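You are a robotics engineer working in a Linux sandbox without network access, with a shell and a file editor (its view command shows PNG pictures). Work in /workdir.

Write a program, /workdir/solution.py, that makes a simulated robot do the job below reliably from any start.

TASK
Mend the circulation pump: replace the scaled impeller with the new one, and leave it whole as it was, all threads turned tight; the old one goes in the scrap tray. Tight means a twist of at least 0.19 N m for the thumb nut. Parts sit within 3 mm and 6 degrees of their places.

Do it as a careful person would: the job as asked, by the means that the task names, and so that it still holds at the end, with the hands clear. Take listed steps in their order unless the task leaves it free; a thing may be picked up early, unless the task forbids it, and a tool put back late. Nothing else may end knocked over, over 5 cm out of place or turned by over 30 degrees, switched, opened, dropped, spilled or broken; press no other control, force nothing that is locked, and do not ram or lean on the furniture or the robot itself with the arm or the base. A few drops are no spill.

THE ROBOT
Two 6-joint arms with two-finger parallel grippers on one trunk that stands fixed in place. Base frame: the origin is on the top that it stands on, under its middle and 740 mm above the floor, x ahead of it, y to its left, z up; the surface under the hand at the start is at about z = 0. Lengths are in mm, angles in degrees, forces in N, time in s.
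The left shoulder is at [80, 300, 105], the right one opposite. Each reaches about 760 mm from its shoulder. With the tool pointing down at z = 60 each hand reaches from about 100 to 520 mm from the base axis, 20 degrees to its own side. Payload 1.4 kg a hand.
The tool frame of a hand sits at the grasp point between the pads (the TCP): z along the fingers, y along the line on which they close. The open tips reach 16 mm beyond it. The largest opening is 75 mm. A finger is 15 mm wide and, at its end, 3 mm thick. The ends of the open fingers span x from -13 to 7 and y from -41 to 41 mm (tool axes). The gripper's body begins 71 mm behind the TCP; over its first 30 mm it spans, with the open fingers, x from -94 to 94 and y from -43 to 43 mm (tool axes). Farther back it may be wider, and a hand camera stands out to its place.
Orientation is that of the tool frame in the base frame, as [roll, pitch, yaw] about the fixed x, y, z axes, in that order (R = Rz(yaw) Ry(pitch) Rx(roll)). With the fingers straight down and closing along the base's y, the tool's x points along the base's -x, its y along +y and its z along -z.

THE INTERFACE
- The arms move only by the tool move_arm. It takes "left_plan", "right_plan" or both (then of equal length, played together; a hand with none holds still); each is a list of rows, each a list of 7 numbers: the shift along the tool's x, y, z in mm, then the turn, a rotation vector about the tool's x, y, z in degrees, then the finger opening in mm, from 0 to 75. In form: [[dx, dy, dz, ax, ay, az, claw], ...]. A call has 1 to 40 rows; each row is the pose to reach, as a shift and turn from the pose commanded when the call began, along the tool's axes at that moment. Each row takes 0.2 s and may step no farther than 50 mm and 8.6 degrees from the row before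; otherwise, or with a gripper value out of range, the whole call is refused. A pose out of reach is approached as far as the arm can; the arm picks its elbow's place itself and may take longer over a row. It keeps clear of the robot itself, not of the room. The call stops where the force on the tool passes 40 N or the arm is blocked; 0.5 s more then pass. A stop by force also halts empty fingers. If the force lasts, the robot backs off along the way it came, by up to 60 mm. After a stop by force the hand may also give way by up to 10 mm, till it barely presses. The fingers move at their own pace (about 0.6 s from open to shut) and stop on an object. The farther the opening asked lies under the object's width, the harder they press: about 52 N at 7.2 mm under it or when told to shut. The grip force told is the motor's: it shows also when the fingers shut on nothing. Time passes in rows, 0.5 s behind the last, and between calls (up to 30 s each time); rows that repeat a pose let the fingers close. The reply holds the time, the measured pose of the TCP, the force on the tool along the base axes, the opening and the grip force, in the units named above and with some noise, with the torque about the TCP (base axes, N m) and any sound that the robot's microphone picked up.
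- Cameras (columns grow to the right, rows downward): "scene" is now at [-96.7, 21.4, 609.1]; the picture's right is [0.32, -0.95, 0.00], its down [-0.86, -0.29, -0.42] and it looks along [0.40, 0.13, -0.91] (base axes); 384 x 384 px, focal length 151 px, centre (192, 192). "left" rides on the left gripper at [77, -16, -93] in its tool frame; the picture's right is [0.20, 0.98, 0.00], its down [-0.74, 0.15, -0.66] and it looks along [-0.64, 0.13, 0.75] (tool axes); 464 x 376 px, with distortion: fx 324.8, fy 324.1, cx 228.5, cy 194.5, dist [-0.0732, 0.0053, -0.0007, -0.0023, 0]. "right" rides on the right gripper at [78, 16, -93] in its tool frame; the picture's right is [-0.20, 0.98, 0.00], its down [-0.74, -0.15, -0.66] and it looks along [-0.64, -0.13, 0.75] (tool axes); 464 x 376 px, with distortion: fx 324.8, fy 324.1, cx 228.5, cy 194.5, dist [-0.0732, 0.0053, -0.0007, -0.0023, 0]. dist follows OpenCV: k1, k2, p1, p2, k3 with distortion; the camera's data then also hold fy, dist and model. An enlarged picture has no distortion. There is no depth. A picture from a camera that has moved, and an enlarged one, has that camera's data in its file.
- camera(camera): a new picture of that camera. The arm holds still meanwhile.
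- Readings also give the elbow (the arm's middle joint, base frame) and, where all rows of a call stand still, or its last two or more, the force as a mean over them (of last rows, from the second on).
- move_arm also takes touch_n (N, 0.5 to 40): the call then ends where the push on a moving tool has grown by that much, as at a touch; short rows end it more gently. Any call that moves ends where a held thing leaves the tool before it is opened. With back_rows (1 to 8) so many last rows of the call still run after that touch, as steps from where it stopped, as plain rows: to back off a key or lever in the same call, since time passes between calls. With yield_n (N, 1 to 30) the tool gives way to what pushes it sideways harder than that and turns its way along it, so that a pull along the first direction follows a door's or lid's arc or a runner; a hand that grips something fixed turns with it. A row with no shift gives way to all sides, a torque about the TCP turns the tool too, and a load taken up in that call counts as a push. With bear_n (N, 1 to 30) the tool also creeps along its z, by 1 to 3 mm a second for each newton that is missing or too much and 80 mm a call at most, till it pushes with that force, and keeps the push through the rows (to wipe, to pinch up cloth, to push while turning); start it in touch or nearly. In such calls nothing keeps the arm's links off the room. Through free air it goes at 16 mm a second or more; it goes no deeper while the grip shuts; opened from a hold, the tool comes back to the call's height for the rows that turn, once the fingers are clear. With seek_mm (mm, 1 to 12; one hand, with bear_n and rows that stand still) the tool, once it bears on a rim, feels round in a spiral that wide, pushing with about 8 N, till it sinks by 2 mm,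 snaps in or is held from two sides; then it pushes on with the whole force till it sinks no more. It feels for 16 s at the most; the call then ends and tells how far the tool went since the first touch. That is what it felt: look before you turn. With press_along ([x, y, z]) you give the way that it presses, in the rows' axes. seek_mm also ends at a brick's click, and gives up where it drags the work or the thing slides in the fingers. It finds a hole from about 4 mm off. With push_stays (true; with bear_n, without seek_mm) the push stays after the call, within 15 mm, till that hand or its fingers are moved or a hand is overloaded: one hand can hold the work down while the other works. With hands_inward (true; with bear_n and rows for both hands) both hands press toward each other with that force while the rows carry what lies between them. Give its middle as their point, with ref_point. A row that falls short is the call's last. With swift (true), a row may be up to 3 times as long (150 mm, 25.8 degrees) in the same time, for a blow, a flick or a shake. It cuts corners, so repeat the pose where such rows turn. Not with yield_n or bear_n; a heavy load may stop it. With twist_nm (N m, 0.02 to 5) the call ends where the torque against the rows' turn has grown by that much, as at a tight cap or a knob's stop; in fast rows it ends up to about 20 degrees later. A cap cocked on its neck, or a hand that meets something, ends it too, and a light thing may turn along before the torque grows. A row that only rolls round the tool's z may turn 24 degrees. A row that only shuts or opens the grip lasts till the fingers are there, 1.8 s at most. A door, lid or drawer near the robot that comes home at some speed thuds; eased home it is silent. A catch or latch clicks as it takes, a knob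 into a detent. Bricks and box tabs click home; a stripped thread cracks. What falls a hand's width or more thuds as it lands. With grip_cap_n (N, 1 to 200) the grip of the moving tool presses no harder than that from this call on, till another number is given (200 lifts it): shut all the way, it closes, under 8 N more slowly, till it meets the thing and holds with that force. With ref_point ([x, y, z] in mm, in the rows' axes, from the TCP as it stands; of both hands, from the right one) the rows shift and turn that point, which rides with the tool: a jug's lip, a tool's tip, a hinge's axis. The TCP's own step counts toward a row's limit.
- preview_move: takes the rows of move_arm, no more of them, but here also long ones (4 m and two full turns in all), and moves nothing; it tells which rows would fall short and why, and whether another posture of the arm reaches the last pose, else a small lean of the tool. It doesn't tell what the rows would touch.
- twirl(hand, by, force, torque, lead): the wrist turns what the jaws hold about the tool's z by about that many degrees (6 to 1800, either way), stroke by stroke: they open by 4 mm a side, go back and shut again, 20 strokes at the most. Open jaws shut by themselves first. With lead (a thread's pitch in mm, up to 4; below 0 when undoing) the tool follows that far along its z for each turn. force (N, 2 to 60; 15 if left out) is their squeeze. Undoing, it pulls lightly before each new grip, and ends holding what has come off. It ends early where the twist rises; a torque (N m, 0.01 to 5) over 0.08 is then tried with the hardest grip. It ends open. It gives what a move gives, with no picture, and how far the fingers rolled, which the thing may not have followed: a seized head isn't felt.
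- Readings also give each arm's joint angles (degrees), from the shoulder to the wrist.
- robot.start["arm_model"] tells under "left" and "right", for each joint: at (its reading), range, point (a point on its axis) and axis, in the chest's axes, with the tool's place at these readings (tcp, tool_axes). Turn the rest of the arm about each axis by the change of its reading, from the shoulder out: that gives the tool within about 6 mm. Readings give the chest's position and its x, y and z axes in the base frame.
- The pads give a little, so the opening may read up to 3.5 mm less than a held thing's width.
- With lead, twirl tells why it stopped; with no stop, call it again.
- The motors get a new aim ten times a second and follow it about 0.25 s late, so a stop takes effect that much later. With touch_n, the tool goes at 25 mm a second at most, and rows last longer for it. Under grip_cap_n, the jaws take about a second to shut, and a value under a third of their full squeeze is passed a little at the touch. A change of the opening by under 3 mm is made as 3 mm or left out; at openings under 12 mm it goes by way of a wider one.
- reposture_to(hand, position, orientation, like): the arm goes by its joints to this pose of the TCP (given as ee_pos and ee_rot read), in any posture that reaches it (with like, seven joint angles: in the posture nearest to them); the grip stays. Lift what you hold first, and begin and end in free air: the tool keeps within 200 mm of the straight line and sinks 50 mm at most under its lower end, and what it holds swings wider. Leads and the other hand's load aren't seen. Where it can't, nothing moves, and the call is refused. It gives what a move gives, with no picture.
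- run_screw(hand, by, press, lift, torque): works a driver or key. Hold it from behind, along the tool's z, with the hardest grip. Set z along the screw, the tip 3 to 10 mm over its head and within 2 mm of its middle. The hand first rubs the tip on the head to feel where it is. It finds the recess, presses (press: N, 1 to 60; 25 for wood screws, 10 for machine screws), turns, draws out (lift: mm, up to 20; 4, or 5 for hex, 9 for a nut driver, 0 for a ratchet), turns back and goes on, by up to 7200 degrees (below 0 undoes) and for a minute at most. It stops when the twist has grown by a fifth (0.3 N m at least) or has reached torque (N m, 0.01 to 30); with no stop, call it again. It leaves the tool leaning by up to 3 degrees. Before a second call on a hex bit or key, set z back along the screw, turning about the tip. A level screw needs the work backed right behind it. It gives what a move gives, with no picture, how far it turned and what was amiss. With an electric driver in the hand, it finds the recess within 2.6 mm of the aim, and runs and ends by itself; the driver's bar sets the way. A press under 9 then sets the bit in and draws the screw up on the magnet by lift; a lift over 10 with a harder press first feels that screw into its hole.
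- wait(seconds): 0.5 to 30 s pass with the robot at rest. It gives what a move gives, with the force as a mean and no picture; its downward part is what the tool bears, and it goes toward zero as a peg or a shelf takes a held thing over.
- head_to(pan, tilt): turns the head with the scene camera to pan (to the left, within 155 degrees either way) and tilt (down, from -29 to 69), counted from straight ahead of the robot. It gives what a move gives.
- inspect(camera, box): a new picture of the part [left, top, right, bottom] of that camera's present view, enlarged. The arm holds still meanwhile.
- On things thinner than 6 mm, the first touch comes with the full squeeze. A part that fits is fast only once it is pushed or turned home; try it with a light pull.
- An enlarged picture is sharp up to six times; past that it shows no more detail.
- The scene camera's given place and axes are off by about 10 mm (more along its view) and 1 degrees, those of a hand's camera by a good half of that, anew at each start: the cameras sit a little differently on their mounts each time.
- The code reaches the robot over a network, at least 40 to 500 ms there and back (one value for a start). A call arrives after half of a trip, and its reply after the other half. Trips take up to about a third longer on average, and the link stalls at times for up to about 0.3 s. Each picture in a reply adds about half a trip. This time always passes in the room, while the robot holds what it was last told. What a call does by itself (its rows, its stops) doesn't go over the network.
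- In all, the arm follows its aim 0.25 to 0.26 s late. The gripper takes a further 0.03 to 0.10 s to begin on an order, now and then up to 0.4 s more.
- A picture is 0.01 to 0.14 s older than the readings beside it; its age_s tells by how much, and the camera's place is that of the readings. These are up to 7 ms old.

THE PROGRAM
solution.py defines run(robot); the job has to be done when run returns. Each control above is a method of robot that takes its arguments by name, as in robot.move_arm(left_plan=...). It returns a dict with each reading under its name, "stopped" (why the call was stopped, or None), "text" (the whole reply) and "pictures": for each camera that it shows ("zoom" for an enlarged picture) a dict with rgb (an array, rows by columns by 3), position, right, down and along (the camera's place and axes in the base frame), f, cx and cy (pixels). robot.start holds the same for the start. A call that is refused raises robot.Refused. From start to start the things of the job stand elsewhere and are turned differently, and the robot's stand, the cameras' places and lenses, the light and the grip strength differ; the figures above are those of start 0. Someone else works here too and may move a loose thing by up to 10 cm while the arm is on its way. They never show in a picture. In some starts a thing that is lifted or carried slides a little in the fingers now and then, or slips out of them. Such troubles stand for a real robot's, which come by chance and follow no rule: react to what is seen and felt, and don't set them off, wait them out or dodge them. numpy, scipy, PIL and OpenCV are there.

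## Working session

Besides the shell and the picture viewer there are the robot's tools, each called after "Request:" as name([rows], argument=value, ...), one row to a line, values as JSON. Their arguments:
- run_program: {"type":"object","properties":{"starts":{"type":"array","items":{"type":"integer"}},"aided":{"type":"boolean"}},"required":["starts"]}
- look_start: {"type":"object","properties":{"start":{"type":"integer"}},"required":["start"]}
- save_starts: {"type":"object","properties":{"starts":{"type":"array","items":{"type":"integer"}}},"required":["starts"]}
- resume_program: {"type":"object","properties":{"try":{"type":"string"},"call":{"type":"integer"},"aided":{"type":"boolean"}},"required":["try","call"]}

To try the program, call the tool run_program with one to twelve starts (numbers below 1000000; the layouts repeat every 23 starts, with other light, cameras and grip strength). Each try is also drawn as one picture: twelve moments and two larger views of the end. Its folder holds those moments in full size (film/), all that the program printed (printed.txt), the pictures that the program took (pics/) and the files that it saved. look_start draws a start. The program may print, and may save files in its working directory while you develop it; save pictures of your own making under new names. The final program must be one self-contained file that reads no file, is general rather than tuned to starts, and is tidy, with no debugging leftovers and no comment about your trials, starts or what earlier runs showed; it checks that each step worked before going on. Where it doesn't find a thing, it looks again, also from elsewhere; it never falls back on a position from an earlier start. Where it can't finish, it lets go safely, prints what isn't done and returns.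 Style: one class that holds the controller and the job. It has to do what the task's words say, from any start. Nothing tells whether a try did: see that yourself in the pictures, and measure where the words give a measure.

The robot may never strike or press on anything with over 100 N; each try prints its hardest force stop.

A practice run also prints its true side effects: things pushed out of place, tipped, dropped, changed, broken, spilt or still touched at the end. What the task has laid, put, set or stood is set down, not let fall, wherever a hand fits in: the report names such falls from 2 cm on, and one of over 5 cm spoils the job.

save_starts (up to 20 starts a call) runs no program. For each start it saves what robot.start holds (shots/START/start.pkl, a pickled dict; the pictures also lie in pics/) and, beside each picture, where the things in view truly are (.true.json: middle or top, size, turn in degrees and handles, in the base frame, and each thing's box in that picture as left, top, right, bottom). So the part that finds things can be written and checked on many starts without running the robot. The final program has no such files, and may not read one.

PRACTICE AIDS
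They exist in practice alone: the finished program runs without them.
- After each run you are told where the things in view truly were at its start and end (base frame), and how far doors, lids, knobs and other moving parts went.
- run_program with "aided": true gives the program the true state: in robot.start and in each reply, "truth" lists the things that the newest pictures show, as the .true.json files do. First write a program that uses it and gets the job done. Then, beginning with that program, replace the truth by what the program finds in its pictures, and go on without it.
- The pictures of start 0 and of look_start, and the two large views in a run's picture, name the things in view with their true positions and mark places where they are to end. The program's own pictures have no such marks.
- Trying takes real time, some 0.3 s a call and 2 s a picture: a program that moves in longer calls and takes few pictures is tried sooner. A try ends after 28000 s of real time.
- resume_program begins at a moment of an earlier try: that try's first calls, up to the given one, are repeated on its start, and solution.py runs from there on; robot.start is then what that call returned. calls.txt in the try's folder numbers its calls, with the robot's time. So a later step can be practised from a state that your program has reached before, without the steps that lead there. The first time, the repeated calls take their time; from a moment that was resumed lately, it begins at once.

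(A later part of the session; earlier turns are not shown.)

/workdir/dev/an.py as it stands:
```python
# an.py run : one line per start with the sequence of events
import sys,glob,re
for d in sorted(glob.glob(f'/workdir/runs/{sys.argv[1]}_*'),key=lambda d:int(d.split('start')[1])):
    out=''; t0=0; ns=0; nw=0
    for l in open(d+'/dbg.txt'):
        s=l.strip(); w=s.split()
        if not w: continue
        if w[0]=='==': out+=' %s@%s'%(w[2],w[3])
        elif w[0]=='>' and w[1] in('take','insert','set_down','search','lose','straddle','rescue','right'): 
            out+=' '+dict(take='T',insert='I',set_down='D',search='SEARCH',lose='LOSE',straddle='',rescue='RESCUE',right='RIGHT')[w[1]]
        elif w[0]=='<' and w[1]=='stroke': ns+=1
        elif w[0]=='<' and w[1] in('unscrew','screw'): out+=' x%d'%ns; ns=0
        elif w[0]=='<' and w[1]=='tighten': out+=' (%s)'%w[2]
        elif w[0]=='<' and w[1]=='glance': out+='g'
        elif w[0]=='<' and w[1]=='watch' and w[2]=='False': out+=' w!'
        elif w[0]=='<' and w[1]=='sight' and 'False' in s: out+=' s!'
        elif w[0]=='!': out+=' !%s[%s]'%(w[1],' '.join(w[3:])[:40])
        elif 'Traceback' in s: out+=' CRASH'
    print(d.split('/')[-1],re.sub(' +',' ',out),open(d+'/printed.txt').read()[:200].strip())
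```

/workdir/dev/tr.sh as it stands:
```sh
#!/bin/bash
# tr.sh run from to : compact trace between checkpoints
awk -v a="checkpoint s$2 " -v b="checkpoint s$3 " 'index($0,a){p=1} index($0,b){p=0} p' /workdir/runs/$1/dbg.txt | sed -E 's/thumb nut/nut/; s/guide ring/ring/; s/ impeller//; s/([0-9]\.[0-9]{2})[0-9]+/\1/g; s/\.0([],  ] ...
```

Request:
run_program(starts=[1,2,3,4,5,6,8,10,11,12,16,22], aided=true)

```text
start 1: the program ran to its end; ended at 1142 s after 722 calls; force stops 0; side effects: none; picture: runs/019_start1/film.png
truly, at the start (base frame, mm): pump motor middle [378.0, 119.0, 57.0], turned -115.0 degrees; new impeller middle [500.0, 359.0, 18.0], turned -133.0 degrees; pump cover middle [373.0, 121.0, 105.0], turned -115.0 degrees; thumb nut middle [402.0, 183.0, 109.0], turned -115.0 degrees; thumb nut middle [345.0, 60.0, 109.0], turned -115.0 degrees; scrap top [215.0, -67.0, 4.0], turned -155.0 degrees; parts tray middle [607.0, 342.0, 6.0], turned -133.0 degrees; leaflet middle [499.0, -105.0, 133.0], turned -133.0 degrees; scrap tray middle [215.0, -67.0, 13.0], turned -155.0 degrees
truly, at the end (base frame, mm): pump motor middle [378.0, 119.0, 57.0], turned -116.0 degrees; pump cover middle [372.0, 122.0, 105.0], turned -116.0 degrees; thumb nut middle [344.0, 60.0, 109.0], turned 135.0 degrees; scaled impeller middle [216.0, -66.0, 18.0], turned -152.0 degrees; scrap top [215.0, -67.0, 4.0], turned -155.0 degrees; leaflet middle [499.0, -105.0, 133.0], turned -133.0 degrees; scrap tray middle [215.0, -67.0, 13.0], turned -155.0 degrees

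start 2: the program ran to its end; ended at 968 s after 703 calls; force stops 0; side effects: none; picture: runs/019_start2/film.png
truly, at the start (base frame, mm): pump motor middle [282.0, 84.0, 57.0], turned -139.0 degrees; new impeller middle [432.0, 337.0, 18.0], turned -135.0 degrees; pump cover middle [279.0, 88.0, 105.0], turned -139.0 degrees; thumb nut middle [331.0, 132.0, 109.0], turned -139.0 degrees; thumb nut middle [227.0, 44.0, 109.0], turned -139.0 degrees; scrap top [167.0, -79.0, 4.0], turned -133.0 degrees; parts tray middle [538.0, 315.0, 6.0], turned -135.0 degrees; scrap tray middle [167.0, -79.0, 13.0], turned -133.0 degrees; leaflet middle [520.0, -95.0, 133.0], turned -135.0 degrees
truly, at the end (base frame, mm): pump motor middle [282.0, 85.0, 57.0], turned -138.0 degrees; pump cover middle [279.0, 88.0, 105.0], turned -139.0 degrees; thumb nut middle [330.0, 134.0, 109.0], turned 117.0 degrees; thumb nut middle [228.0, 43.0, 109.0], turned 107.0 degrees; scaled impeller middle [168.0, -80.0, 18.0], turned -169.0 degrees; scrap top [167.0, -79.0, 4.0], turned -133.0 degrees; leaflet middle [520.0, -95.0, 133.0], turned -135.0 degrees; scrap tray middle [167.0, -79.0, 13.0], turned -133.0 degrees

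start 3: the program ran to its end; ended at 735 s after 602 calls; force stops 0; side effects: none; picture: runs/019_start3/film.png
truly, at the start (base frame, mm): pump motor middle [387.0, 246.0, 57.0], turned 167.0 degrees; new impeller middle [478.0, 432.0, 18.0], turned -135.0 degrees; pump cover middle [389.0, 251.0, 105.0], turned 167.0 degrees; thumb nut middle [455.0, 236.0, 109.0], turned 167.0 degrees; thumb nut middle [322.0, 267.0, 109.0], turned 167.0 degrees; scrap top [192.0, 21.0, 4.0], turned -137.0 degrees; scrap tray middle [192.0, 21.0, 13.0], turned -137.0 degrees; leaflet middle [555.0, 11.0, 133.0], turned -135.0 degrees
truly, at the end (base frame, mm): pump motor middle [387.0, 246.0, 57.0], turned 169.0 degrees; pump cover middle [389.0, 251.0, 105.0], turned 169.0 degrees; thumb nut middle [196.0, 274.0, 8.0], turned 76.0 degrees; scaled impeller middle [193.0, 23.0, 18.0], turned 112.0 degrees; scrap top [192.0, 21.0, 4.0], turned -137.0 degrees; scrap tray middle [192.0, 21.0, 13.0], turned -137.0 degrees; leaflet middle [555.0, 11.0, 133.0], turned -135.0 degrees; parts tray middle [584.0, 412.0, 6.0], turned -135.0 degrees
Stopped: the thumb nut is out of the hand's reach. Not done: tightening a thumb nut, tightening a thumb nut, checking the scrap tray.

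start 4: the program ran to its end; ended at 1088 s after 674 calls; force stops 0; side effects: none; picture: runs/019_start4/film.png
truly, at the start (base frame, mm): pump motor middle [297.0, 275.0, 57.0], turned -136.0 degrees; new impeller middle [450.0, 411.0, 18.0], turned -133.0 degrees; pump cover middle [293.0, 278.0, 105.0], turned -136.0 degrees; thumb nut middle [342.0, 325.0, 109.0], turned -136.0 degrees; thumb nut middle [244.0, 231.0, 109.0], turned -136.0 degrees; scrap top [183.0, 67.0, 4.0], turned -44.0 degrees; parts tray middle [556.0, 393.0, 6.0], turned -133.0 degrees; scrap tray middle [183.0, 67.0, 13.0], turned -44.0 degrees; leaflet middle [520.0, -25.0, 133.0], turned -135.0 degrees
truly, at the end (base frame, mm): pump motor middle [297.0, 275.0, 57.0], turned -136.0 degrees; pump cover middle [294.0, 278.0, 105.0], turned -137.0 degrees; thumb nut middle [244.0, 231.0, 109.0], turned -127.0 degrees; scaled impeller middle [185.0, 67.0, 18.0], turned 167.0 degrees; scrap top [183.0, 67.0, 4.0], turned -44.0 degrees; leaflet middle [520.0, -25.0, 133.0], turned -135.0 degrees; parts tray middle [556.0, 393.0, 6.0], turned -133.0 degrees; scrap tray middle [183.0, 67.0, 13.0], turned -44.0 degrees

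start 5: the program ran to its end; ended at 1070 s after 765 calls; force stops 0; side effects: none; picture: runs/019_start5/film.png
truly, at the start (base frame, mm): pump motor middle [331.0, 176.0, 57.0], turned -166.0 degrees; new impeller middle [468.0, 423.0, 18.0], turned -134.0 degrees; pump cover middle [330.0, 181.0, 105.0], turned -166.0 degrees; thumb nut middle [396.0, 197.0, 109.0], turned -166.0 degrees; thumb nut middle [264.0, 164.0, 109.0], turned -166.0 degrees; scrap top [166.0, -19.0, 4.0], turned -131.0 degrees; parts tray middle [575.0, 402.0, 6.0], turned -134.0 degrees; leaflet middle [520.0, -25.0, 133.0], turned -135.0 degrees; scrap tray middle [166.0, -19.0, 13.0], turned -131.0 degrees
truly, at the end (base frame, mm): pump motor middle [331.0, 176.0, 57.0], turned -166.0 degrees; pump cover middle [330.0, 180.0, 105.0], turned -165.0 degrees; thumb nut middle [396.0, 197.0, 109.0], turned 51.0 degrees; thumb nut middle [219.0, 441.0, 13.0], turned 163.0 degrees; scaled impeller middle [161.0, -18.0, 18.0], turned 146.0 degrees; scrap top [166.0, -19.0, 4.0], turned -131.0 degrees; leaflet middle [520.0, -25.0, 133.0], turned -135.0 degrees; scrap tray middle [166.0, -19.0, 13.0], turned -131.0 degrees; parts tray middle [575.0, 402.0, 6.0], turned -134.0 degrees
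Stopped: the thumb nut is out of the hand's reach. Not done: tightening a thumb nut, checking the scrap tray.

start 6: the program ran to its end; ended at 980 s after 762 calls; force stops 0; side effects: none; picture: runs/019_start6/film.png
truly, at the start (base frame, mm): pump motor middle [426.0, 143.0, 57.0], turned -121.0 degrees; new impeller middle [479.0, 375.0, 18.0], turned -125.0 degrees; pump cover middle [422.0, 145.0, 105.0], turned -121.0 degrees; thumb nut middle [457.0, 203.0, 109.0], turned -121.0 degrees; thumb nut middle [387.0, 87.0, 109.0], turned -121.0 degrees; scrap top [237.0, 2.0, 4.0], turned -174.0 degrees; parts tray middle [587.0, 372.0, 6.0], turned -125.0 degrees; scrap tray middle [237.0, 2.0, 13.0], turned -174.0 degrees; leaflet middle [555.0, -60.0, 133.0], turned -135.0 degrees
truly, at the end (base frame, mm): pump motor middle [426.0, 143.0, 57.0], turned -121.0 degrees; pump cover middle [422.0, 145.0, 105.0], turned -121.0 degrees; thumb nut middle [457.0, 203.0, 109.0], turned 128.0 degrees; thumb nut middle [386.0, 87.0, 109.0], turned 92.0 degrees; scaled impeller middle [238.0, 4.0, 18.0], turned -156.0 degrees; scrap top [237.0, 2.0, 4.0], turned -174.0 degrees; scrap tray middle [237.0, 2.0, 13.0], turned -174.0 degrees; leaflet middle [555.0, -60.0, 133.0], turned -135.0 degrees

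start 8: the program ran to its end; ended at 1039 s after 668 calls; force stops 0; side effects: none; picture: runs/019_start8/film.png
truly, at the start (base frame, mm): pump motor middle [298.0, 202.0, 57.0], turned -161.0 degrees; new impeller middle [455.0, 422.0, 18.0], turned -128.0 degrees; pump cover middle [297.0, 206.0, 105.0], turned -161.0 degrees; thumb nut middle [361.0, 228.0, 109.0], turned -161.0 degrees; thumb nut middle [232.0, 184.0, 109.0], turned -161.0 degrees; scrap top [179.0, 4.0, 4.0], turned -141.0 degrees; parts tray middle [563.0, 414.0, 6.0], turned -128.0 degrees; leaflet middle [520.0, -25.0, 133.0], turned -135.0 degrees; scrap tray middle [179.0, 4.0, 13.0], turned -141.0 degrees
truly, at the end (base frame, mm): pump motor middle [298.0, 202.0, 57.0], turned -161.0 degrees; pump cover middle [297.0, 207.0, 105.0], turned -161.0 degrees; thumb nut middle [360.0, 229.0, 109.0], turned 47.0 degrees; thumb nut middle [232.0, 184.0, 109.0], turned 75.0 degrees; scaled impeller middle [179.0, 2.0, 18.0], turned 151.0 degrees; scrap top [179.0, 4.0, 4.0], turned -141.0 degrees; leaflet middle [520.0, -25.0, 133.0], turned -135.0 degrees; scrap tray middle [179.0, 4.0, 13.0], turned -141.0 degrees; parts tray middle [563.0, 414.0, 6.0], turned -128.0 degrees

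start 10: the program ran to its end; ended at 954 s after 689 calls; force stops 0; side effects: none; picture: runs/019_start10/film.png
truly, at the start (base frame, mm): pump motor middle [347.0, 271.0, 57.0], turned -144.0 degrees; new impeller middle [477.0, 453.0, 18.0], turned -125.0 degrees; guide ring middle [344.0, 275.0, 88.0], turned -144.0 degrees; pump cover middle [344.0, 275.0, 105.0], turned -144.0 degrees; thumb nut middle [399.0, 315.0, 109.0], turned -144.0 degrees; thumb nut middle [289.0, 235.0, 109.0], turned -144.0 degrees; scaled impeller middle [344.0, 275.0, 82.0], turned -144.0 degrees; scrap top [222.0, 39.0, 4.0], turned -132.0 degrees; parts tray middle [585.0, 451.0, 6.0], turned -125.0 degrees; leaflet middle [555.0, 11.0, 133.0], turned -135.0 degrees; scrap tray middle [222.0, 39.0, 13.0], turned -132.0 degrees
truly, at the end (base frame, mm): pump motor middle [347.0, 271.0, 57.0], turned -144.0 degrees; pump cover middle [344.0, 275.0, 105.0], turned -144.0 degrees; thumb nut middle [289.0, 235.0, 109.0], turned 106.0 degrees; scaled impeller middle [219.0, 44.0, 18.0], turned 167.0 degrees; scrap top [222.0, 39.0, 4.0], turned -132.0 degrees; scrap tray middle [222.0, 39.0, 13.0], turned -132.0 degrees; leaflet middle [555.0, 11.0, 133.0], turned -135.0 degrees

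start 11: the program ran to its end; ended at 890 s after 708 calls; force stops 0; side effects: none; picture: runs/019_start11/film.png
truly, at the start (base frame, mm): pump motor middle [413.0, 129.0, 57.0], turned -95.0 degrees; new impeller middle [489.0, 400.0, 18.0], turned -133.0 degrees; pump cover middle [408.0, 129.0, 105.0], turned -95.0 degrees; thumb nut middle [415.0, 197.0, 109.0], turned -95.0 degrees; thumb nut middle [402.0, 61.0, 109.0], turned -95.0 degrees; scrap top [208.0, -37.0, 4.0], turned -155.0 degrees; parts tray middle [595.0, 383.0, 6.0], turned -133.0 degrees; scrap tray middle [208.0, -37.0, 13.0], turned -155.0 degrees; leaflet middle [555.0, -60.0, 133.0], turned -135.0 degrees
truly, at the end (base frame, mm): pump motor middle [412.0, 129.0, 57.0], turned -95.0 degrees; pump cover middle [407.0, 129.0, 105.0], turned -95.0 degrees; thumb nut middle [414.0, 197.0, 109.0], turned 119.0 degrees; thumb nut middle [401.0, 62.0, 109.0], turned -168.0 degrees; scaled impeller middle [210.0, -37.0, 18.0], turned -138.0 degrees; scrap top [208.0, -37.0, 4.0], turned -155.0 degrees; scrap tray middle [208.0, -37.0, 13.0], turned -155.0 degrees; leaflet middle [555.0, -60.0, 133.0], turned -135.0 degrees

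start 12: the program ran to its end; ended at 858 s after 672 calls; force stops 0; side effects: none; picture: runs/019_start12/film.png
truly, at the start (base frame, mm): pump motor middle [339.0, 166.0, 57.0], turned -92.0 degrees; new impeller middle [529.0, 403.0, 18.0], turned -156.0 degrees; pump cover middle [334.0, 166.0, 105.0], turned -92.0 degrees; thumb nut middle [336.0, 234.0, 109.0], turned -92.0 degrees; thumb nut middle [332.0, 98.0, 109.0], turned -92.0 degrees; scrap top [209.0, -49.0, 4.0], turned -131.0 degrees; parts tray middle [621.0, 345.0, 6.0], turned -156.0 degrees; leaflet middle [501.0, -110.0, 133.0], turned -134.0 degrees; scrap tray middle [209.0, -49.0, 13.0], turned -131.0 degrees
truly, at the end (base frame, mm): pump motor middle [337.0, 166.0, 57.0], turned -92.0 degrees; pump cover middle [332.0, 167.0, 105.0], turned -91.0 degrees; thumb nut middle [334.0, 234.0, 109.0], turned 163.0 degrees; thumb nut middle [329.0, 98.0, 109.0], turned -130.0 degrees; scaled impeller middle [211.0, -48.0, 18.0], turned -133.0 degrees; scrap top [209.0, -49.0, 4.0], turned -131.0 degrees; leaflet middle [501.0, -110.0, 133.0], turned -134.0 degrees; scrap tray middle [209.0, -49.0, 13.0], turned -131.0 degrees

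start 16: the program ran to its end; ended at 1066 s after 715 calls; force stops 0; side effects: none; picture: runs/019_start16/film.png
truly, at the start (base frame, mm): pump motor middle [220.0, 407.0, 57.0], turned -79.0 degrees; new impeller middle [113.0, 622.0, 18.0], turned -89.0 degrees; pump cover middle [216.0, 406.0, 105.0], turned -79.0 degrees; thumb nut middle [228.0, 339.0, 109.0], turned -79.0 degrees; scrap top [218.0, 144.0, 4.0], turned -101.0 degrees; parts tray middle [201.0, 684.0, 6.0], turned -89.0 degrees; leaflet middle [485.0, 350.0, 133.0], turned -90.0 degrees
truly, at the end (base frame, mm): pump motor middle [220.0, 407.0, 57.0], turned -79.0 degrees; pump cover middle [216.0, 405.0, 105.0], turned -80.0 degrees; thumb nut middle [228.0, 339.0, 109.0], turned 160.0 degrees; scaled impeller middle [210.0, 142.0, 18.0], turned -161.0 degrees; scrap top [218.0, 144.0, 4.0], turned -101.0 degrees; parts tray middle [201.0, 684.0, 6.0], turned -89.0 degrees; leaflet middle [485.0, 350.0, 133.0], turned -90.0 degrees; scrap tray middle [218.0, 144.0, 13.0], turned -101.0 degrees

start 22: the program ran to its end; ended at 1314 s after 957 calls; force stops 0; side effects: none; picture: runs/019_start22/film.png
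truly, at the start (base frame, mm): pump motor middle [370.0, 240.0, 57.0], turned 172.0 degrees; guide ring middle [370.0, 245.0, 88.0], turned 172.0 degrees; pump cover middle [370.0, 245.0, 105.0], turned 172.0 degrees; thumb nut middle [438.0, 235.0, 109.0], turned 172.0 degrees; thumb nut middle [303.0, 255.0, 109.0], turned 172.0 degrees; scaled impeller middle [370.0, 245.0, 82.0], turned 172.0 degrees; scrap top [296.0, 13.0, 4.0], turned -115.0 degrees; scrap tray middle [296.0, 13.0, 13.0], turned -115.0 degrees; parts tray middle [646.0, 431.0, 6.0], turned -136.0 degrees; leaflet middle [626.0, 12.0, 133.0], turned -135.0 degrees
truly, at the end (base frame, mm): pump motor middle [370.0, 240.0, 57.0], turned 171.0 degrees; pump cover middle [371.0, 244.0, 105.0], turned 171.0 degrees; thumb nut middle [438.0, 235.0, 109.0], turned 162.0 degrees; thumb nut middle [304.0, 255.0, 109.0], turned 42.0 degrees; scaled impeller middle [296.0, 13.0, 18.0], turned 131.0 degrees; scrap top [296.0, 13.0, 4.0], turned -115.0 degrees; scrap tray middle [296.0, 13.0, 13.0], turned -115.0 degrees; leaflet middle [626.0, 12.0, 133.0], turned -135.0 degrees
```

```bash
cd /workdir/dev; python an.py 019
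```

```text
019_start1  s0@0gg s1@27 x12 T D s2@117 x12 T D s3@212 T D s4@243 T D s5@273 Tg Dg s6@316 T I s7@375 T I s8@428 T I s9@483 T I !596[stopped in row 10 (left hand): the torqu] (True) x10 s10@610 T I !704[stopped in row 10 (left hand): the torqu] (True) x11 s11@718g 
019_start2  s0@0gg s1@27 x11 T D s2@115 x11 T D s3@205 T D s4@239 T D s5@269 Tg Dg s6@314 T I s7@370 T I s8@415 T I s9@463 T I !556[stopped in row 10 (left hand): the torqu] (True) x10 s10@570 T I !675[stopped in row 11 (left hand): the torqu] (True) x10 s11@689gg 
019_start3  s0@0gg s1@27 !83[stopped in row 7 (left hand): the held t] x11 x5 T D s2@148 x12 T D s3@241 T D s4@273 T D s5@304 Tg Dg s6@347 T I s7@406 T I s8@449 T I s9@505 T I !548[None ['heard thud']] SEARCHggggggggggggggggg T Stopped: the thumb nut is out of the hand's reach. Not done: tightening a thumb nut, tightening a thumb nut, checking the scrap tray.
019_start4  s0@0gg s1@27 x11 T D s2@115 x11 T D s3@200 T D w! s4@232 T D s5@261 Tg Dg s6@303 T I s7@353 T I !370[stopped in row 6 (left hand): the held t] LOSE SEARCHgg w! T I s8@418 T I s9@468 T I !557[stopped in row 11 (left hand): the torqu] (True) x10 s10@571 T I !656[stopped in row 11 (left hand): the torqu] (True) x10 s11@670g 
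019_start5  s0@0gg s1@29 x11 T D s2@117 x11 T D s3@200 T D s4@231 T D s5@259 Tg Dg s6@302 T I s7@350 T I s8@402 T I w! I I I s9@629 T I !716[stopped in row 11 (left hand): the torqu] (True) x10 s10@730 T T T T s! SEARCHgggg T Stopped: the thumb nut is out of the hand's reach. Not done: tightening a thumb nut, checking the scrap tray.
019_start6  s0@0gg s1@29 x16 T D s2@141 x12 T D s3@231 T D s4@266 T D s5@297 Tg Dg s6@338 T I s7@386 T I s8@426 T I s9@478 T I !595[stopped in row 5 (left hand): the torque] (True) x15 s10@609 T T !619[None ["left hand out of reach, approache] T I !744[stopped in row 8 (left hand): the torque] (True) x12 s11@758g 
019_start8  s0@0gg s1@27 x11 T D s2@114 x11 T D s3@201 T D s4@228 T D s5@258 Tg Dg s6@302 T I s7@357 T I s8@389 T I s9@448 T I !547[stopped in row 10 (left hand): the torqu] (True) x10 s10@561 T T I !650[stopped in row 10 (left hand): the torqu] (True) x10 s11@664g 
019_start10  s0@0gg s1@27 x11 T D s2@111 x11 T D s3@203 T D s4@237 T D s5@268 Tg Dg s6@312 T I s7@368 T I s8@407 T I s9@473 T I !558[stopped in row 10 (left hand): the torqu] (True) x10 s10@572 T I !671[stopped in row 11 (left hand): the torqu] (True) x10 s11@685g 
019_start11  s0@0gg s1@27 x11 T D s2@114 x11 T D s3@202 T D s4@236 T D s5@269 Tg Dg s6@317 T I s7@397 T I s8@437 T I s9@485 T I !581[stopped in row 11 (left hand): the torqu] (True) x10 s10@595 T I !690[stopped in row 10 (left hand): the torqu] (True) x10 s11@704g 
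019_start12  s0@0gg s1@27 x11 T D s2@114 x11 T D s3@201 T D s4@232 T D s5@264 Tg Dg s6@308 T I s7@357 T I s8@394 T I s9@436 T I !537[stopped in row 11 (left hand): the torqu] (True) x10 s10@551 T T I !654[stopped in row 10 (left hand): the torqu] (True) x10 s11@668g 
019_start16  s0@0gg s1@52 x11 T D s2@135 x11 T D s3@222 T D s4@254 T D s5@282 Tg Dg s6@326 T I s7@400 T I s8@437 T !452[stopped in row 4 (left hand): the held t] LOSE SEARCHgg w! T I s9@512 T I !595[stopped in row 11 (left hand): the torqu] (True) x10 s10@609 T I !697[stopped in row 11 (left hand): the torqu] (True) x10 s11@711g 
019_start22  s0@0gg s1@27 x11 T D s2@113 x11 T D s3@206 T D s4@242 T D s5@272 Tg Dg s6@310 T I s7@355 T I s8@391 T I s9@449 T I !548[stopped in row 11 (left hand): the torqu] (True) x10 s10@562 T I !664[stopped in row 10 (left hand): the torqu] (True) x10 x7 T T T x5 T D T I !939[stopped in row 9 (left hand): the torque] (True) x10 s11@953g 
```

```bash
cd /workdir/dev; ./tr.sh 019_start3 1 2 | grep -v ' fit ' | cut -c1-260; echo; ./tr.sh 019_start3 9 10 | cut -c1-220 | head -70
```

```text
== checkpoint s1 27 56.3
> unscrew nut/pump 20 call 29 t 56.3
 > straddle nut/pump call 29 t 56.3
 < plan_strokes nut/pump (0,-115,115) r385 az17 z158.7 s0 t9 w75 F[-2.1,-0.2,-0.9]  [322,267,109] t0 y167 err [-0.8 -4.4 0. ] rise 0.0
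 < sight nut/pump True r264 az-8 z138.6 s0 t0 w40 F[1.2,-0.3,1]  [322,267,109] t0 y167 err [-1.4 -4.8 0.3] rise 0.0
 < sight nut/pump True r263 az-8 z110 s0 t0 w40 F[1.1,-0.1,0.9]  [322,267,109] t0 y167 err [-1.7 -4.4 0.2] rise 0.0
 < straddle (0,-115,0,115) r263 az-8 z111.3 s-0 t0 w40 F[0.3,0.4,0.2]  [322,267,109] t0 y167 err [-1.7 -4.4 0.2] rise 0.0
 < stroke nut/pump 0 -115 0 115 20 221.65 r263 az-8 z112.4 s-0 t0 w40.4 F[1.7,0.4,0.2]  [322,267,110] t0 y31 err [-1.3 -4.1 -0.2] rise 0.6
 < stroke nut/pump 0 -115 0 115 20 220.87 r262 az-8 z112.8 s0 t0 w39.8 F[-0.2,-0.1,-0.5]  [322,267,110] t0 y-106 err [-1.6 -5. 0.4] rise 1.2
 < stroke nut/pump 0 -115 0 115 20 221.09 r263 az-8 z114.2 s-0 t0 w39.8 F[-3.9,0.9,-2.6]  [322,267,111] t0 y112 err [-1.8 -5.2 0.3] rise 1.8
 < stroke nut/pump 0 -115 0 115 20 221.02 r263 az-8 z114.1 s0 t1 w39.6 F[-1.4,-0.5,-1]  [322,267,111] t0 y-27 err [-1.7 -5. 0.6] rise 2.5
 < stroke nut/pump 0 -115 0 115 20 221.28 r262 az-8 z115.4 s-0 t1 w39.8 F[-1.1,0.6,-1.6]  [322,267,112] t0 y-163 err [-1.4 -5.1 0.2] rise 3.1
 < stroke nut/pump 0 -115 0 115 20 221.19 r263 az-8 z115.1 s0 t1 w39.6 F[-1.8,0.3,-1.2]  [322,267,113] t0 y58 err [-1.9 -5.2 -0.4] rise 3.7
 < stroke nut/pump 0 -115 0 115 20 221.31 r261 az-8 z115.5 s-0 t1 w39.6 F[1.7,-0.3,1.3]  [322,267,113] t0 y-80 err [-1.5 -4.9 0.6] rise 4.3
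 < stroke nut/pump 0 -115 0 115 20 221.64 r262 az-8 z117.3 s-0 t0 w39.6 F[1.5,0.8,1.3]  [322,267,114] t0 y145 err [-1.4 -5.1 -0.2] rise 4.9
 < stroke nut/pump 0 -115 0 115 20 221.58 r262 az-8 z117.4 s0 t1 w40.4 F[-1.2,0.8,-1]  [322,267,115] t0 y5 err [-1.5 -5.1 -0.5] rise 5.5
 < stroke nut/pump 0 -115 0 115 20 221.69 r263 az-8 z117.5 s0 t1 w39.6 F[1.8,0.7,0.1]  [323,267,115] t0 y-140 err [-2.5 -4.9 0. ] rise 6.0
 ! 83 149.5 stopped in row 7 (left hand): the held thing left the tool; the commanded pose is now the measured one []
 < stroke nut/pump 0 -115 0 115 20 129.82 r260 az-9 z118 s1 t1 w40.4 F[-0.1,0.2,0.2]  [322,266,115] t0 y-161 err [-2. -4.1 0. ] rise 6.0
 < gauge nut/pump r257 az-9 z149.5 s1 t2 w40.4 F[-1.9,0.3,-0.8]  [322,266,115] t0 y-161 err [-1.9 -3.9 -2.1] rise 3.6
< unscrew r257 az-9 z149.5 s1 t2 w40.4 F[-1.9,0.3,-0.8]  [322,266,115] t0 y-161 err [-1.9 -3.9 -2.1] rise 3.6
> unscrew nut/pump 18.5 call 87 t 152.5
 > straddle nut/pump call 87 t 152.5
 < plan_strokes nut/pump (0,-115,115) r257 az-9 z149.5 s1 t2 w40.4 F[-1.9,0.3,-0.8]  [322,266,115] t0 y-161 err [-1.9 -3.9 -2.1] rise 3.6
 < sight nut/pump True r260 az-9 z145.2 s0 t1 w40.4 F[0.4,-0.4,1.9]  [322,266,115] t0 y-161 err [-1.2 -3.3 -2.2] rise 3.6
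 < sight nut/pump True r264 az-8 z114.3 s-0 t1 w40.4 F[1.3,-0.6,1.1]  [322,266,115] t0 y-161 err [-1.4 -3. -2. ] rise 3.6
 < straddle (0,-115,0,115) r262 az-8 z113.5 s-0 t0 w40.4 F[-1.4,-0.1,-0.5]  [322,266,115] t0 y-161 err [-1.4 -3. -2. ] rise 3.6
 < stroke nut/pump 0 -115 0 115 18.5 218.63 r262 az-8 z114.9 s0 t0 w40.2 F[-1,1.7,-1.1]  [322,266,115] t0 y-152 err [-1.7 -4.9 -1.7] rise 4.2
 < stroke nut/pump 0 -115 0 115 18.5 219.05 r262 az-8 z115.8 s1 t0 w40.2 F[-1.9,0.5,-1.3]  [322,265,115] t0 y-152 err [-1.7 -4.1 -1. ] rise 4.8
 < stroke nut/pump 0 -115 0 115 18.5 219.52 r263 az-8 z116.2 s0 t0 w40.2 F[-1.6,0.5,-0.6]  [322,265,115] t0 y-151 err [-1.9 -4.6 -0.6] rise 5.5
 < stroke nut/pump 0 -115 0 115 18.5 219.51 r263 az-8 z117.2 s0 t0 w40.2 F[-3.4,0.5,-1.3]  [322,264,115] t0 y-152 err [-2. -4.3 0.1] rise 6.0
 < stroke nut/pump 0 -115 0 115 18.5 221.88 r263 az-9 z117.3 s0 t0 w39.6 F[-0.4,0.7,-0.4]  [322,264,115] t0 y66 err [-1.9 -4.5 0.1] rise 6.0
 < gauge nut/pump r262 az-9 z146.7 s0 t0 w39.6 F[-1.7,0.3,-2.2]  [322,264,115] t0 y66 err [-2.6 -4.1 0.6] rise 6.3
< unscrew r262 az-9 z146.7 s0 t0 w39.6 F[-1.7,0.3,-2.2]  [322,264,115] t0 y66 err [-2.6 -4.1 0.6] rise 6.3
> take nut/pump bench call 120 t 204.7
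 < sight nut/pump True r262 az-9 z147.3 s0 t0 w39.6 F[-1.8,-0.1,-0.7]  [322,264,115] t0 y66 err [-2.3 -4.5 0.8] rise 6.3
 < sight nut/pump True r262 az-9 z117.3 s0 t1 w39.6 F[-1.2,-0.4,-0.5]  [322,264,115] t0 y66 err [-2.2 -4.5 0.4] rise 6.3
 < slide_to 8 1 -0.19 r263 az-9 z126.7 s-0 t0 w24.4 F[-1.5,0.3,-1.1]  [323,263,124] t0 y64 err [-2.5 -4.2 0.8]
 < watch True r263 az-9 z147 s-0 t0 w24.4 F[-1.4,-0.7,-1.3]  [322,263,144] t0 y64 err [-0.6 -4.4 -0.8]
< take r263 az-9 z147 s-0 t0 w24.4 F[-1.4,-0.7,-1.3]  [322,263,144] t0 y64 err [-0.6 -4.4 -0.8]
> set_down nut/hand bench call 135 t 218.7
 < watch True r330 az-42 z44.1 s0 t1 w24.4 F[1,-0.4,0.1]  [307,81,40] t1 y31 err [-0.3 -3.8 -0. ]
 < slide_to 4 -0.40 r328 az-42 z12 s-0 t1 w24.4 F[-0.6,1.1,0.1]  [306,83,8] t1 y31 err [-1.4 -4.1 -0.1]
 < let_go bench r326 az-42 z34.4 s0 t0 w39.6 F[0,0.3,-0.5]  [306,83,8] t0 y31 err [-1.4 -4.1 -0.1]
< set_down r326 az-42 z34.4 s0 t0 w39.6 F[0,0.3,-0.5]  [306,83,8] t0 y31 err [-1.5 -4.2 -0.2]

== checkpoint s9 505 633.9
> take nut/bench pump call 505 t 633.9
 fit 508 nut 0.92 [-0.2 0.7 -0.7 0.2 -0.2 0. ]
 < sight nut/bench True r334 az-42 z44.6 s0 t1 w40.4 F[-0.5,-0.2,1.1]  [306,83,8] t0 y31 err [-1.9 -4.9 -1. ]
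 fit 514 nut 0.65 [-0. -0.3 0.8 -0.1 -0.4 -0. ]
 < sight nut/bench True r331 az-42 z9.7 s0 t0 w40.4 F[0.7,1,0.3]  [306,83,8] t0 y31 err [-1.6 -4.6 -0.1]
 fit 521 nut 0.79 [-0.1 -0.4 -0.9 0.1 -0.2 0. ]
 < watch True r329 az-42 z33.4 s-0 t1 w24.4 F[0.1,-0.6,-2.5]  [306,82,33] t0 y31 err [-1.2 -4. -1. ]
< take r329 az-42 z33.4 s-0 t1 w24.4 F[0.1,-0.6,-2.5]  [306,82,33] t0 y31 err [-1.2 -4. -1. ]
> insert nut/hand call 521 t 652.6
 fit 523 nut 0.86 [ 0.2 -0.3 -0.6 0.1 -0. -0. ]
 fit 523 pump23 0.70 [ 0.6 -0.8 0.5 0.1 -0.7 0.3]
 < watch True r263 az-9 z148 s0 t0 w24.4 F[1.7,-0.3,-0.4]  [320,262,149] t1 y64 err [ 1. -3. -2.1]
 fit 528 nut 0.88 [ 0.2 -0.3 -0.6 0. -0. -0. ]
 fit 528 pump23 0.77 [ 0.6 -0.3 0.1 0.1 -0.7 0. ]
 < watch True r263 az-9 z132.2 s0 t1 w24.4 F[-0.9,-0.2,0.3]  [321,264,133] t0 y65 err [ 0.1 -3.2 -2. ]
 fit 533 nut 0.88 [ 0.1 -0.3 -0.8 0. -0. 0. ]
 fit 533 pump23 0.78 [-0. 0.1 -0.4 0.1 -0.8 -0. ]
 < watch True r262 az-8 z125.6 s-0 t1 w24.4 F[0.4,-1.1,-0.8]  [320,265,127] t1 y64 err [-0.3 -3.2 -2.8]
 fit 538 nut 0.83 [ 0.3 -0.2 -0.6 -0. -0.1 0. ]
 fit 538 pump23 0.78 [-0.1 0.4 -0.1 0.2 -0.8 -0.1]
 < watch True r262 az-9 z127.1 s0 t1 w24.4 F[0.1,-0.2,-1]  [320,265,128] t0 y65 err [-0.2 -3.8 -2. ]
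 < slide_to 4 2.83 r261 az-9 z120.1 s1 t1 w24.4 F[-0.6,0.5,-0.8]  [319,265,121] t0 y65 err [-0.2 -4.2 -2. ]
 < slide_to 8 2.82 r261 az-9 z120.8 s1 t1 w24.4 F[-1.3,0.5,-1.1]  [318,265,122] t0 y65 err [ 0.5 -4. -2.3]
 ! 548 679.2 None ['heard thud']
 < let_go pump r259 az-9 z150.6 s1 t1 w40.4 F[-1.7,0.3,-1.5]  [196,274,8] t0 y76 err [124.1 -13.3 111.6] rise 10.1
 fit 550 pump23 0.74 [ 0.3 0.6 0.8 0.1 -0.6 -0.2]
 fit 550 nut 0.41 [ 0.2 -0.4 -2.4 -0. -0. 0. ]
 fit 550 nut 0.41 [-0.6 -0.3 -1.3 -0.1 0.1 0. ]
 fit 550 nut 0.36 [-0.1 0. 0.1 0. 0.1 -0. ]
 fit 550 nut 0.33 [-0.3 -0.1 -0.6 0.1 0.3 -0. ]
 fit 550 nut 0.40 [-0.5 -0.4 -1. 0.1 0.1 -0. ]
 fit 550 nut 0.39 [-7.1 -3.6 -1.1 0.1 0.1 0. ]
 fit 550 nut 0.41 [-6.8 -3.6 -0.4 -0.3 4.6 0. ]
 > search nut/bench call 550 t 680.6
 < glance 70 r194 az-9 z158.7 s0 t0 w75 F[1.5,-1,0.3] 
 scan [(0.76,[338,462],169),(0.46,[334,454],169),(0.33,[344,456],169),(0.33,[346,464],169)]
 < glance r261 az29 z161.4 s0 t0 w75 F[2.4,1.4,0.5] 
 scan [(0.77,[340,462],169),(0.37,[346,468],169),(0.34,[338,454],169),(0.34,[338,470],169)]
 < glance r255 az29 z159.9 s0 t0 w75 F[-1.5,-0.8,-1.4] 
 scan [(0.79,[340,462],169),(0.37,[346,468],169),(0.36,[338,454],169),(0.36,[346,456],169)]
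 < glance r304 az21 z161.6 s0 t3 w75 F[-1.9,0.4,-0.7] 
 scan [(0.65,[346,462],169),(0.28,[402,426],169),(0.26,[396,420],169),(0.23,[348,454],169)]
 fit 558 nut 0.28 [ 1.6 1.4 0.1 -0. 0. -0. ]
 fit 558 nut 0.28 [ 0.4 0.8 -0.2 1.9 18.3 -0.1]
 fit 558 nut 0.28 [-2.8 -5.4 0.7 -0. 0. -0. ]
 fit 558 nut 0.25 [-2.9 -4.6 2.4 2.3 8.9 0. ]
 < glance 170 r192 az-9 z161.5 s1 t0 w75 F[1.6,0.3,1] 
 scan [(0.74,[340,462],169),(0.5,[334,454],169),(0.33,[330,446],169),(0.25,[348,460],169)]
 < glance r260 az30 z161.7 s0 t0 w75 F[-1.2,-1.2,-0.9] 
 scan [(0.77,[342,462],169),(0.38,[336,456],169),(0.35,[334,464],169),(0.34,[340,470],169)]
 < glance r255 az29 z160.8 s0 t0 w75 F[2.3,1.5,2.3] 
 scan [(0.74,[342,462],169),(0.35,[334,460],169),(0.34,[336,468],169),(0.31,[340,454],169)]
 < glance 90 r199 az17 z161.7 s-0 t0 w75 F[2,1.7,0.6] 
 scan [(0.72,[340,460],169),(0.4,[330,456],169),(0.37,[346,466],169),(0.35,[338,452],169)]
 < glance r259 az30 z161.1 s-0 t0 w75 F[-3.5,-2.8,-3] 
 scan [(0.8,[342,462],169),(0.36,[336,456],169),(0.33,[334,464],169),(0.33,[340,470],169)]
 < glance r308 az20 z161.1 s0 t3 w75 F[-1.2,-1,-0.8] 
 scan [(0.38,[348,466],169),(0.31,[350,458],169),(0.27,[402,426],169),(0.23,[412,424],169)]
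 fit 570 nut 0.35 [ 1.2 2. -0.2 0.1 0. -0. ]
 fit 570 nut 0.31 [1.4 1.9 0.3 0.6 1.4 0. ]
 < glance 90 r199 az-33 z160.3 s0 t0 w75 F[1.8,-0.3,0.8] 
 scan [(0.21,[488,328],169),(0.17,[480,332],169),(0.16,[458,356],169),(0.16,[440,366],169)]
 fit 580 pump23 0.79 [-9.3 -2.2 -4.9 -1.6 0.8 0.2]
 scan [(0.72,[336,460],169),(0.7,[190,268],169),(0.49,[330,452],169),(0.47,[182,264],169)]
 < glance r192 az-13 z158.8 s0 t0 w75 F[1,-0.7,0.7] 
 scan [(0.09,[240,272],169),(0.09,[240,308],169),(0.09,[216,298],169),(0.08,[234,316],169)]
 < glance r256 az29 z160.4 s0 t0 w75 F[-2.2,-0.5,-1.4] 
 scan [(0.77,[340,462],169),(0.37,[336,470],169),(0.34,[338,454],169),(0.33,[346,468],169)]
 < glance r191 az-16 z159.8 s0 t0 w75 F[-0.5,-0.5,-0.9] 
```

View /workdir/runs/019_start3/film.png

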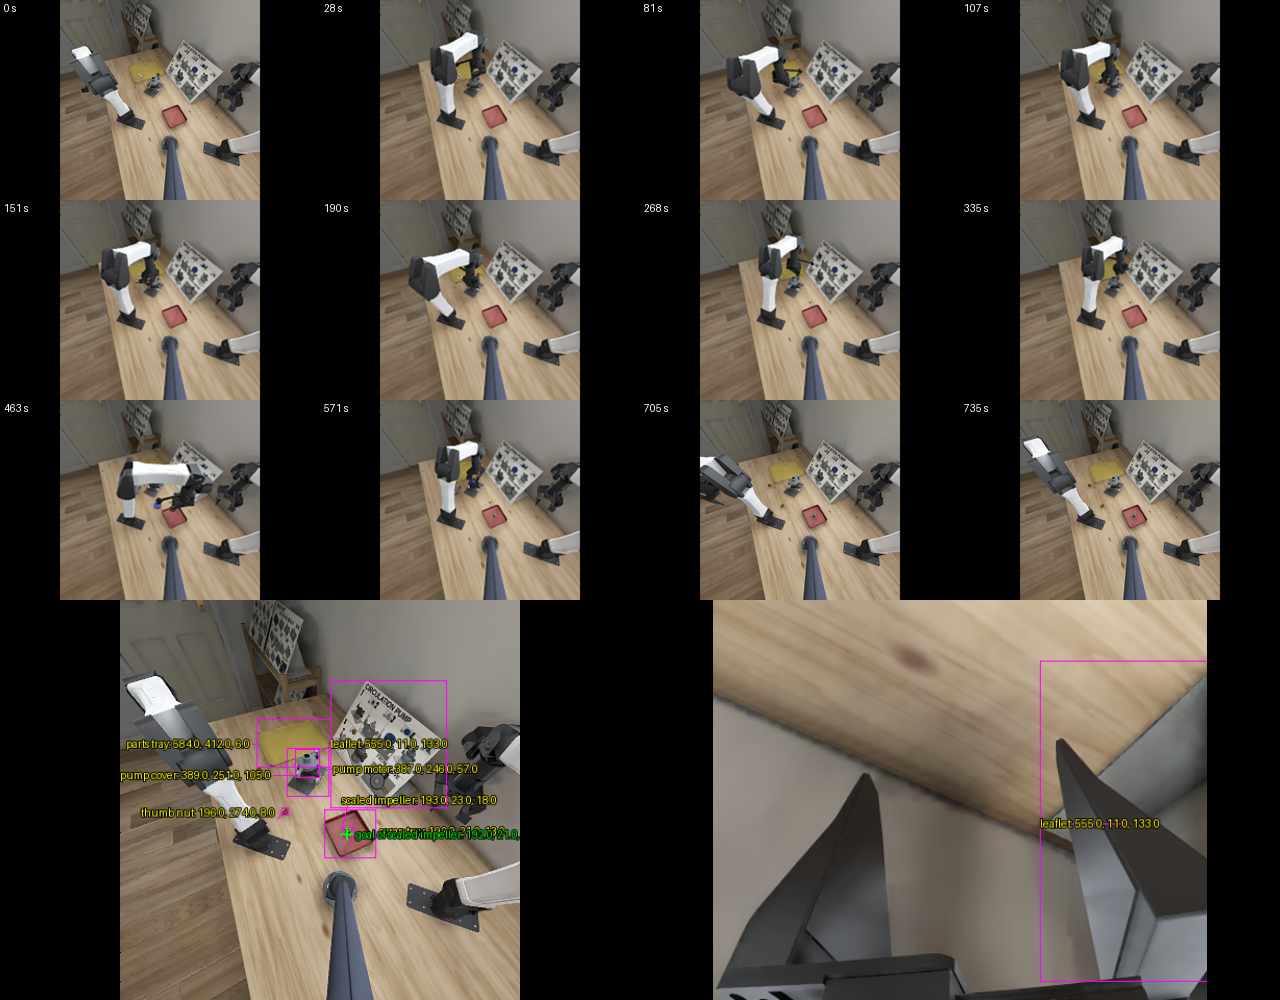

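```bash
cd /workdir/dev; ./tr.sh 019_start5 8 9 | cut -c1-200 | head -90
```

```text
== checkpoint s8 402 587.1
> take cover/bench pump call 402 t 587.1
 fit 405 cover 0.79 [-0.1 0.1 -0.2 -0.5 -0.7 0. ]
 < sight cover/bench True r271 az14 z72.2 s15 t7 w56 F[0.1,1,1.2]  [319,358,23] t0 y-59 err [2.5 7.2 0.4]
 fit 410 cover 0.77 [-0.7 0.8 -0.1 -0.5 -0.6 -0.2]
 < sight cover/bench True r270 az14 z34 s15 t7 w56 F[-0.8,0.7,0.1]  [319,358,23] t0 y-59 err [2.2 6.2 0.4]
 fit 417 cover 0.75 [-0.1 -0.3 0.2 -0.2 -0.1 -0. ]
 < watch True r267 az14 z60.2 s15 t6 w30.8 F[-1.3,0.8,-1.2]  [318,358,50] t1 y-59 err [2.3 5.2 0.6]
< take r267 az14 z60.2 s15 t6 w30.8 F[-1.3,0.8,-1.2]  [318,358,50] t1 y-59 err [2.3 5.2 0.6]
> insert cover/hand call 417 t 607.0
 fit 419 cover 0.44 [-0.1 -0.4 -0.6 0.7 0. -1.1]
 fit 419 cover 0.44 [-0.1 -0.4 -0.6 0.8 0.1 -1.1]
 fit 419 cover 0.39 [-0.4 8.6 -0. -0.2 -0.1 8.9]
 fit 419 cover 0.33 [-0.2 0.3 0.8 -4.8 1.2 5.4]
 fit 419 cover 0.41 [ 0.3 11.3 0.5 0.1 -0.4 8.5]
 fit 419 cover 0.24 [-0.5 -7. -1.2 -1.4 0.8 6.4]
 < watch False r295 az-22 z155.8 s-55 t6 w30.8 F[0.3,0.9,-0.6]  [329,184,147] t0 y-160 err [ 4.3 3.4 -0.8]
< insert r295 az-22 z155.8 s-55 t6 w30.8 F[0.3,0.9,-0.6]  [329,184,147] t0 y-160 err [ 4.3 3.4 -0.8]
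> insert cover/hand call 419 t 612.2
 fit 421 cover 0.47 [-0.1 -0.4 -0.8 0.5 0.1 -1.1]
 fit 421 cover 0.46 [-0.1 -0.4 -0.7 0.8 0.1 -1.1]
 fit 421 cover 0.37 [-0.4 8.6 0.1 -0.3 -0.3 9. ]
 fit 421 cover 0.35 [-0.1 0.3 0.6 -4.5 1.3 5.4]
 fit 421 cover 0.37 [ 0.3 11.2 0.5 0.2 -0.3 8.3]
 fit 421 cover 0.25 [-1.2 -2.9 0.3 -1.3 0.2 7.6]
 fit 421 pump17 0.67 [-0.3 -1.2 0.1 -0.4 -0.1 -0.4]
 < watch True r295 az-22 z155.7 s-55 t6 w30.8 F[0.7,-0.4,0.2]  [329,183,146] t0 y-161 err [ 4.1 4.2 -0.8]
 fit 426 cover 0.47 [-0.1 -0.3 -0.5 0.3 -0.3 -0.8]
 fit 426 cover 0.32 [-0.3 4.7 0.6 -1.1 -0.1 7.3]
 fit 426 cover 0.38 [-1. 8.9 0.6 -1.6 -1.4 9.2]
 fit 426 cover 0.35 [ 0. 0. 0.4 -4.4 1.5 5.3]
 fit 426 cover 0.38 [ 0.5 11.3 0.6 -0.4 -0.1 8.2]
 fit 426 cover 0.26 [-0.3 -4.9 -0.9 -1.6 0.3 7.4]
 fit 426 pump17 0.64 [ 0.3 0.6 0.1 0.3 -0.3 0.4]
 < watch True r296 az-23 z156.3 s-55 t7 w30.8 F[-0.1,0.1,-1.2]  [329,180,147] t1 y-160 err [ 4.1 5.6 -1.1]
 fit 431 cover 0.48 [-0.2 -0.4 -0.7 0.5 -0.1 -1. ]
 fit 431 cover 0.47 [-0.2 -0.4 -0.6 0.8 -0. -1. ]
 fit 431 cover 0.39 [-0.4 8.5 -0.2 0.1 -0. 8.9]
 fit 431 cover 0.36 [ 0. 0.3 0.5 -4.5 1.4 5.4]
 fit 431 cover 0.35 [ 0.5 11.3 0.6 -0. -0.1 8.3]
 fit 431 cover 0.26 [-0.1 -4.7 -0.8 -1.8 0.9 6.2]
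 fit 431 pump17 0.65 [-0.2 -0.8 -0.5 0.6 -0.2 -0.4]
 < watch True r296 az-23 z149.5 s-55 t6 w30.8 F[-2.4,1.2,-1.4]  [329,182,140] t0 y-160 err [ 4. 4.1 -1. ]
 fit 436 cover 0.50 [-0.1 -0.4 -0.8 0.4 0.1 -1. ]
 fit 436 cover 0.48 [-0.2 -0.4 -0.6 0.9 0.1 -1.1]
 fit 436 cover 0.37 [ 0.3 -0.1 0.1 2.5 -0.9 0.9]
 fit 436 cover 0.35 [ 0. 0.6 0.7 -5.1 1.3 5.5]
 fit 436 cover 0.36 [ 0.4 11.4 0.6 0. -0.2 8.5]
 fit 436 cover 0.25 [-0.1 -4.8 -0.9 -1.6 0.8 6.6]
 fit 436 pump17 0.66 [-0.4 -0. 0.2 0.5 -0.3 0.1]
 < watch True r297 az-23 z149.2 s-55 t6 w30.8 F[0,-1,-0.1]  [330,181,140] t0 y-160 err [ 3.9 4. -1.4]
 fit 441 cover 0.47 [-0.1 -0.4 -0.8 0.2 -0. -1. ]
 fit 441 cover 0.47 [-0.2 -0.4 -0.7 0.7 0. -1. ]
 fit 441 cover 0.36 [-0.4 8.4 -0.1 0.3 -0. 8.9]
 fit 441 cover 0.35 [ 0. 0.4 0.7 -4.8 1.4 5.4]
 fit 441 cover 0.39 [ 0.5 11.4 0.5 -0.2 0. 8.5]
 fit 441 cover 0.25 [-0.3 -4.3 -0.6 -1.3 0.8 6.7]
 fit 441 pump17 0.67 [ 0.6 -0.3 0.1 0.9 -0.3 -0. ]
 < watch True r296 az-23 z152.1 s-54 t6 w30.8 F[1.4,0.1,-0.6]  [329,180,142] t1 y-160 err [ 4.4 4.2 -0.6]
 < slide_to 4 6.60 r296 az-23 z147.7 s-54 t5 w30.8 F[-1.8,0.8,-1.9]  [328,180,138] t1 y-160 err [ 4.1 4. -0.9]
 < slide_to 4 5.96 r295 az-22 z146.3 s-55 t5 w30.8 F[-0.5,0.3,0]  [329,182,137] t1 y-160 err [ 3.8 5. -1.4]
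 < slide_to 4 6.42 r297 az-23 z146.3 s-54 t5 w30.8 F[-1,0.3,-1]  [330,178,137] t1 y-160 err [ 3.6 4.8 -1.3]
 < slide_to 4 6.52 r296 az-22 z146.4 s-55 t5 w30.8 F[-2.4,1.4,-2]  [330,182,137] t1 y-160 err [ 4. 4.3 -1.2]
 < slide_to 4 6.28 r296 az-23 z146 s-54 t5 w30.8 F[1.3,-0.6,1]  [328,180,137] t1 y-160 err [ 4.3 3.9 -1.6]
 < slide_to 4 6.18 r294 az-22 z146.2 s-55 t5 w30.8 F[2.4,-1.2,0.9]  [328,184,137] t0 y-160 err [ 4.3 4.7 -1.5]
 < slide_to 4 6.01 r298 az-23 z146.8 s-54 t5 w30.8 F[-2.8,1.7,-2]  [330,178,138] t1 y-160 err [ 3.6 4.1 -1.8]
< insert r297 az-23 z156.7 s-54 t5 w30.8 F[-2.1,0.8,-1.8]  [329,178,147] t1 y-160 err [ 4.7 5.7 -0.9]
> insert cover/hand call 495 t 700.5
 fit 497 cover 0.47 [-0.1 -0.4 -0.7 0.3 0.3 -0.9]
 fit 497 cover 0.43 [-0.4 2.3 1.3 1.4 -0.5 6.7]
 fit 497 cover 0.33 [-0.8 8.5 -0.8 -0.7 -0.4 8.4]
 fit 497 cover 0.49 [ 0.2 -0.1 1.1 -6.6 1.5 4.7]
 fit 497 cover 0.39 [ 0.4 10.9 0.6 1. -0.2 8.7]
 fit 497 cover 0.24 [-0.1 -4.5 -0.6 -1.2 0.7 7.8]
 fit 497 pump17 0.60 [ 0.4 1.3 -0.1 0.3 -0.2 0.1]
 < watch True r298 az-23 z156.9 s-54 t5 w30.8 F[-1.8,0.1,-1.7]  [330,178,148] t1 y-160 err [ 4.2 5.1 -1.6]
 fit 502 cover 0.47 [-0.1 -0.4 -0.8 0.4 0.2 -0.8]
 fit 502 cover 0.44 [-0.5 2.5 1.4 1.8 -0.5 6.9]
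 fit 502 cover 0.33 [-0.4 8.8 0.6 -1.3 -0.4 8.5]
 fit 502 cover 0.39 [-0.8 -0.5 0.8 -6.1 0.8 5.5]
 fit 502 cover 0.40 [ 0.5 11.2 0.6 0.2 0. 8.7]
 fit 502 cover 0.25 [-0.2 -4.3 -0.5 -1.2 0.6 8.2]
 fit 502 pump17 0.68 [-0.2 -0.1 -0. 0.5 -0.3 0.1]
 < watch True r296 az-22 z156.8 s-55 t6 w30.8 F[0.8,-0.1,-1.8]  [330,181,147] t1 y-160 err [ 4.1 5.8 -0.8]
 fit 507 cover 0.48 [-0.1 -0.4 -0.8 0.1 0.2 -0.8]
 fit 507 cover 0.38 [-0.5 4. 2.6 2.9 -0.9 8.2]
 fit 507 cover 0.31 [-0.9 8.6 -0.7 -1.4 -1. 8.2]
 fit 507 cover 0.40 [-1.1 -0.5 1. -6.1 0.5 5.8]
 fit 507 cover 0.36 [ 0.8 11.5 1. -1.3 0.2 8.3]
 fit 507 cover 0.28 [-1.6 -3.7 0. -1.6 0.7 7.2]
```

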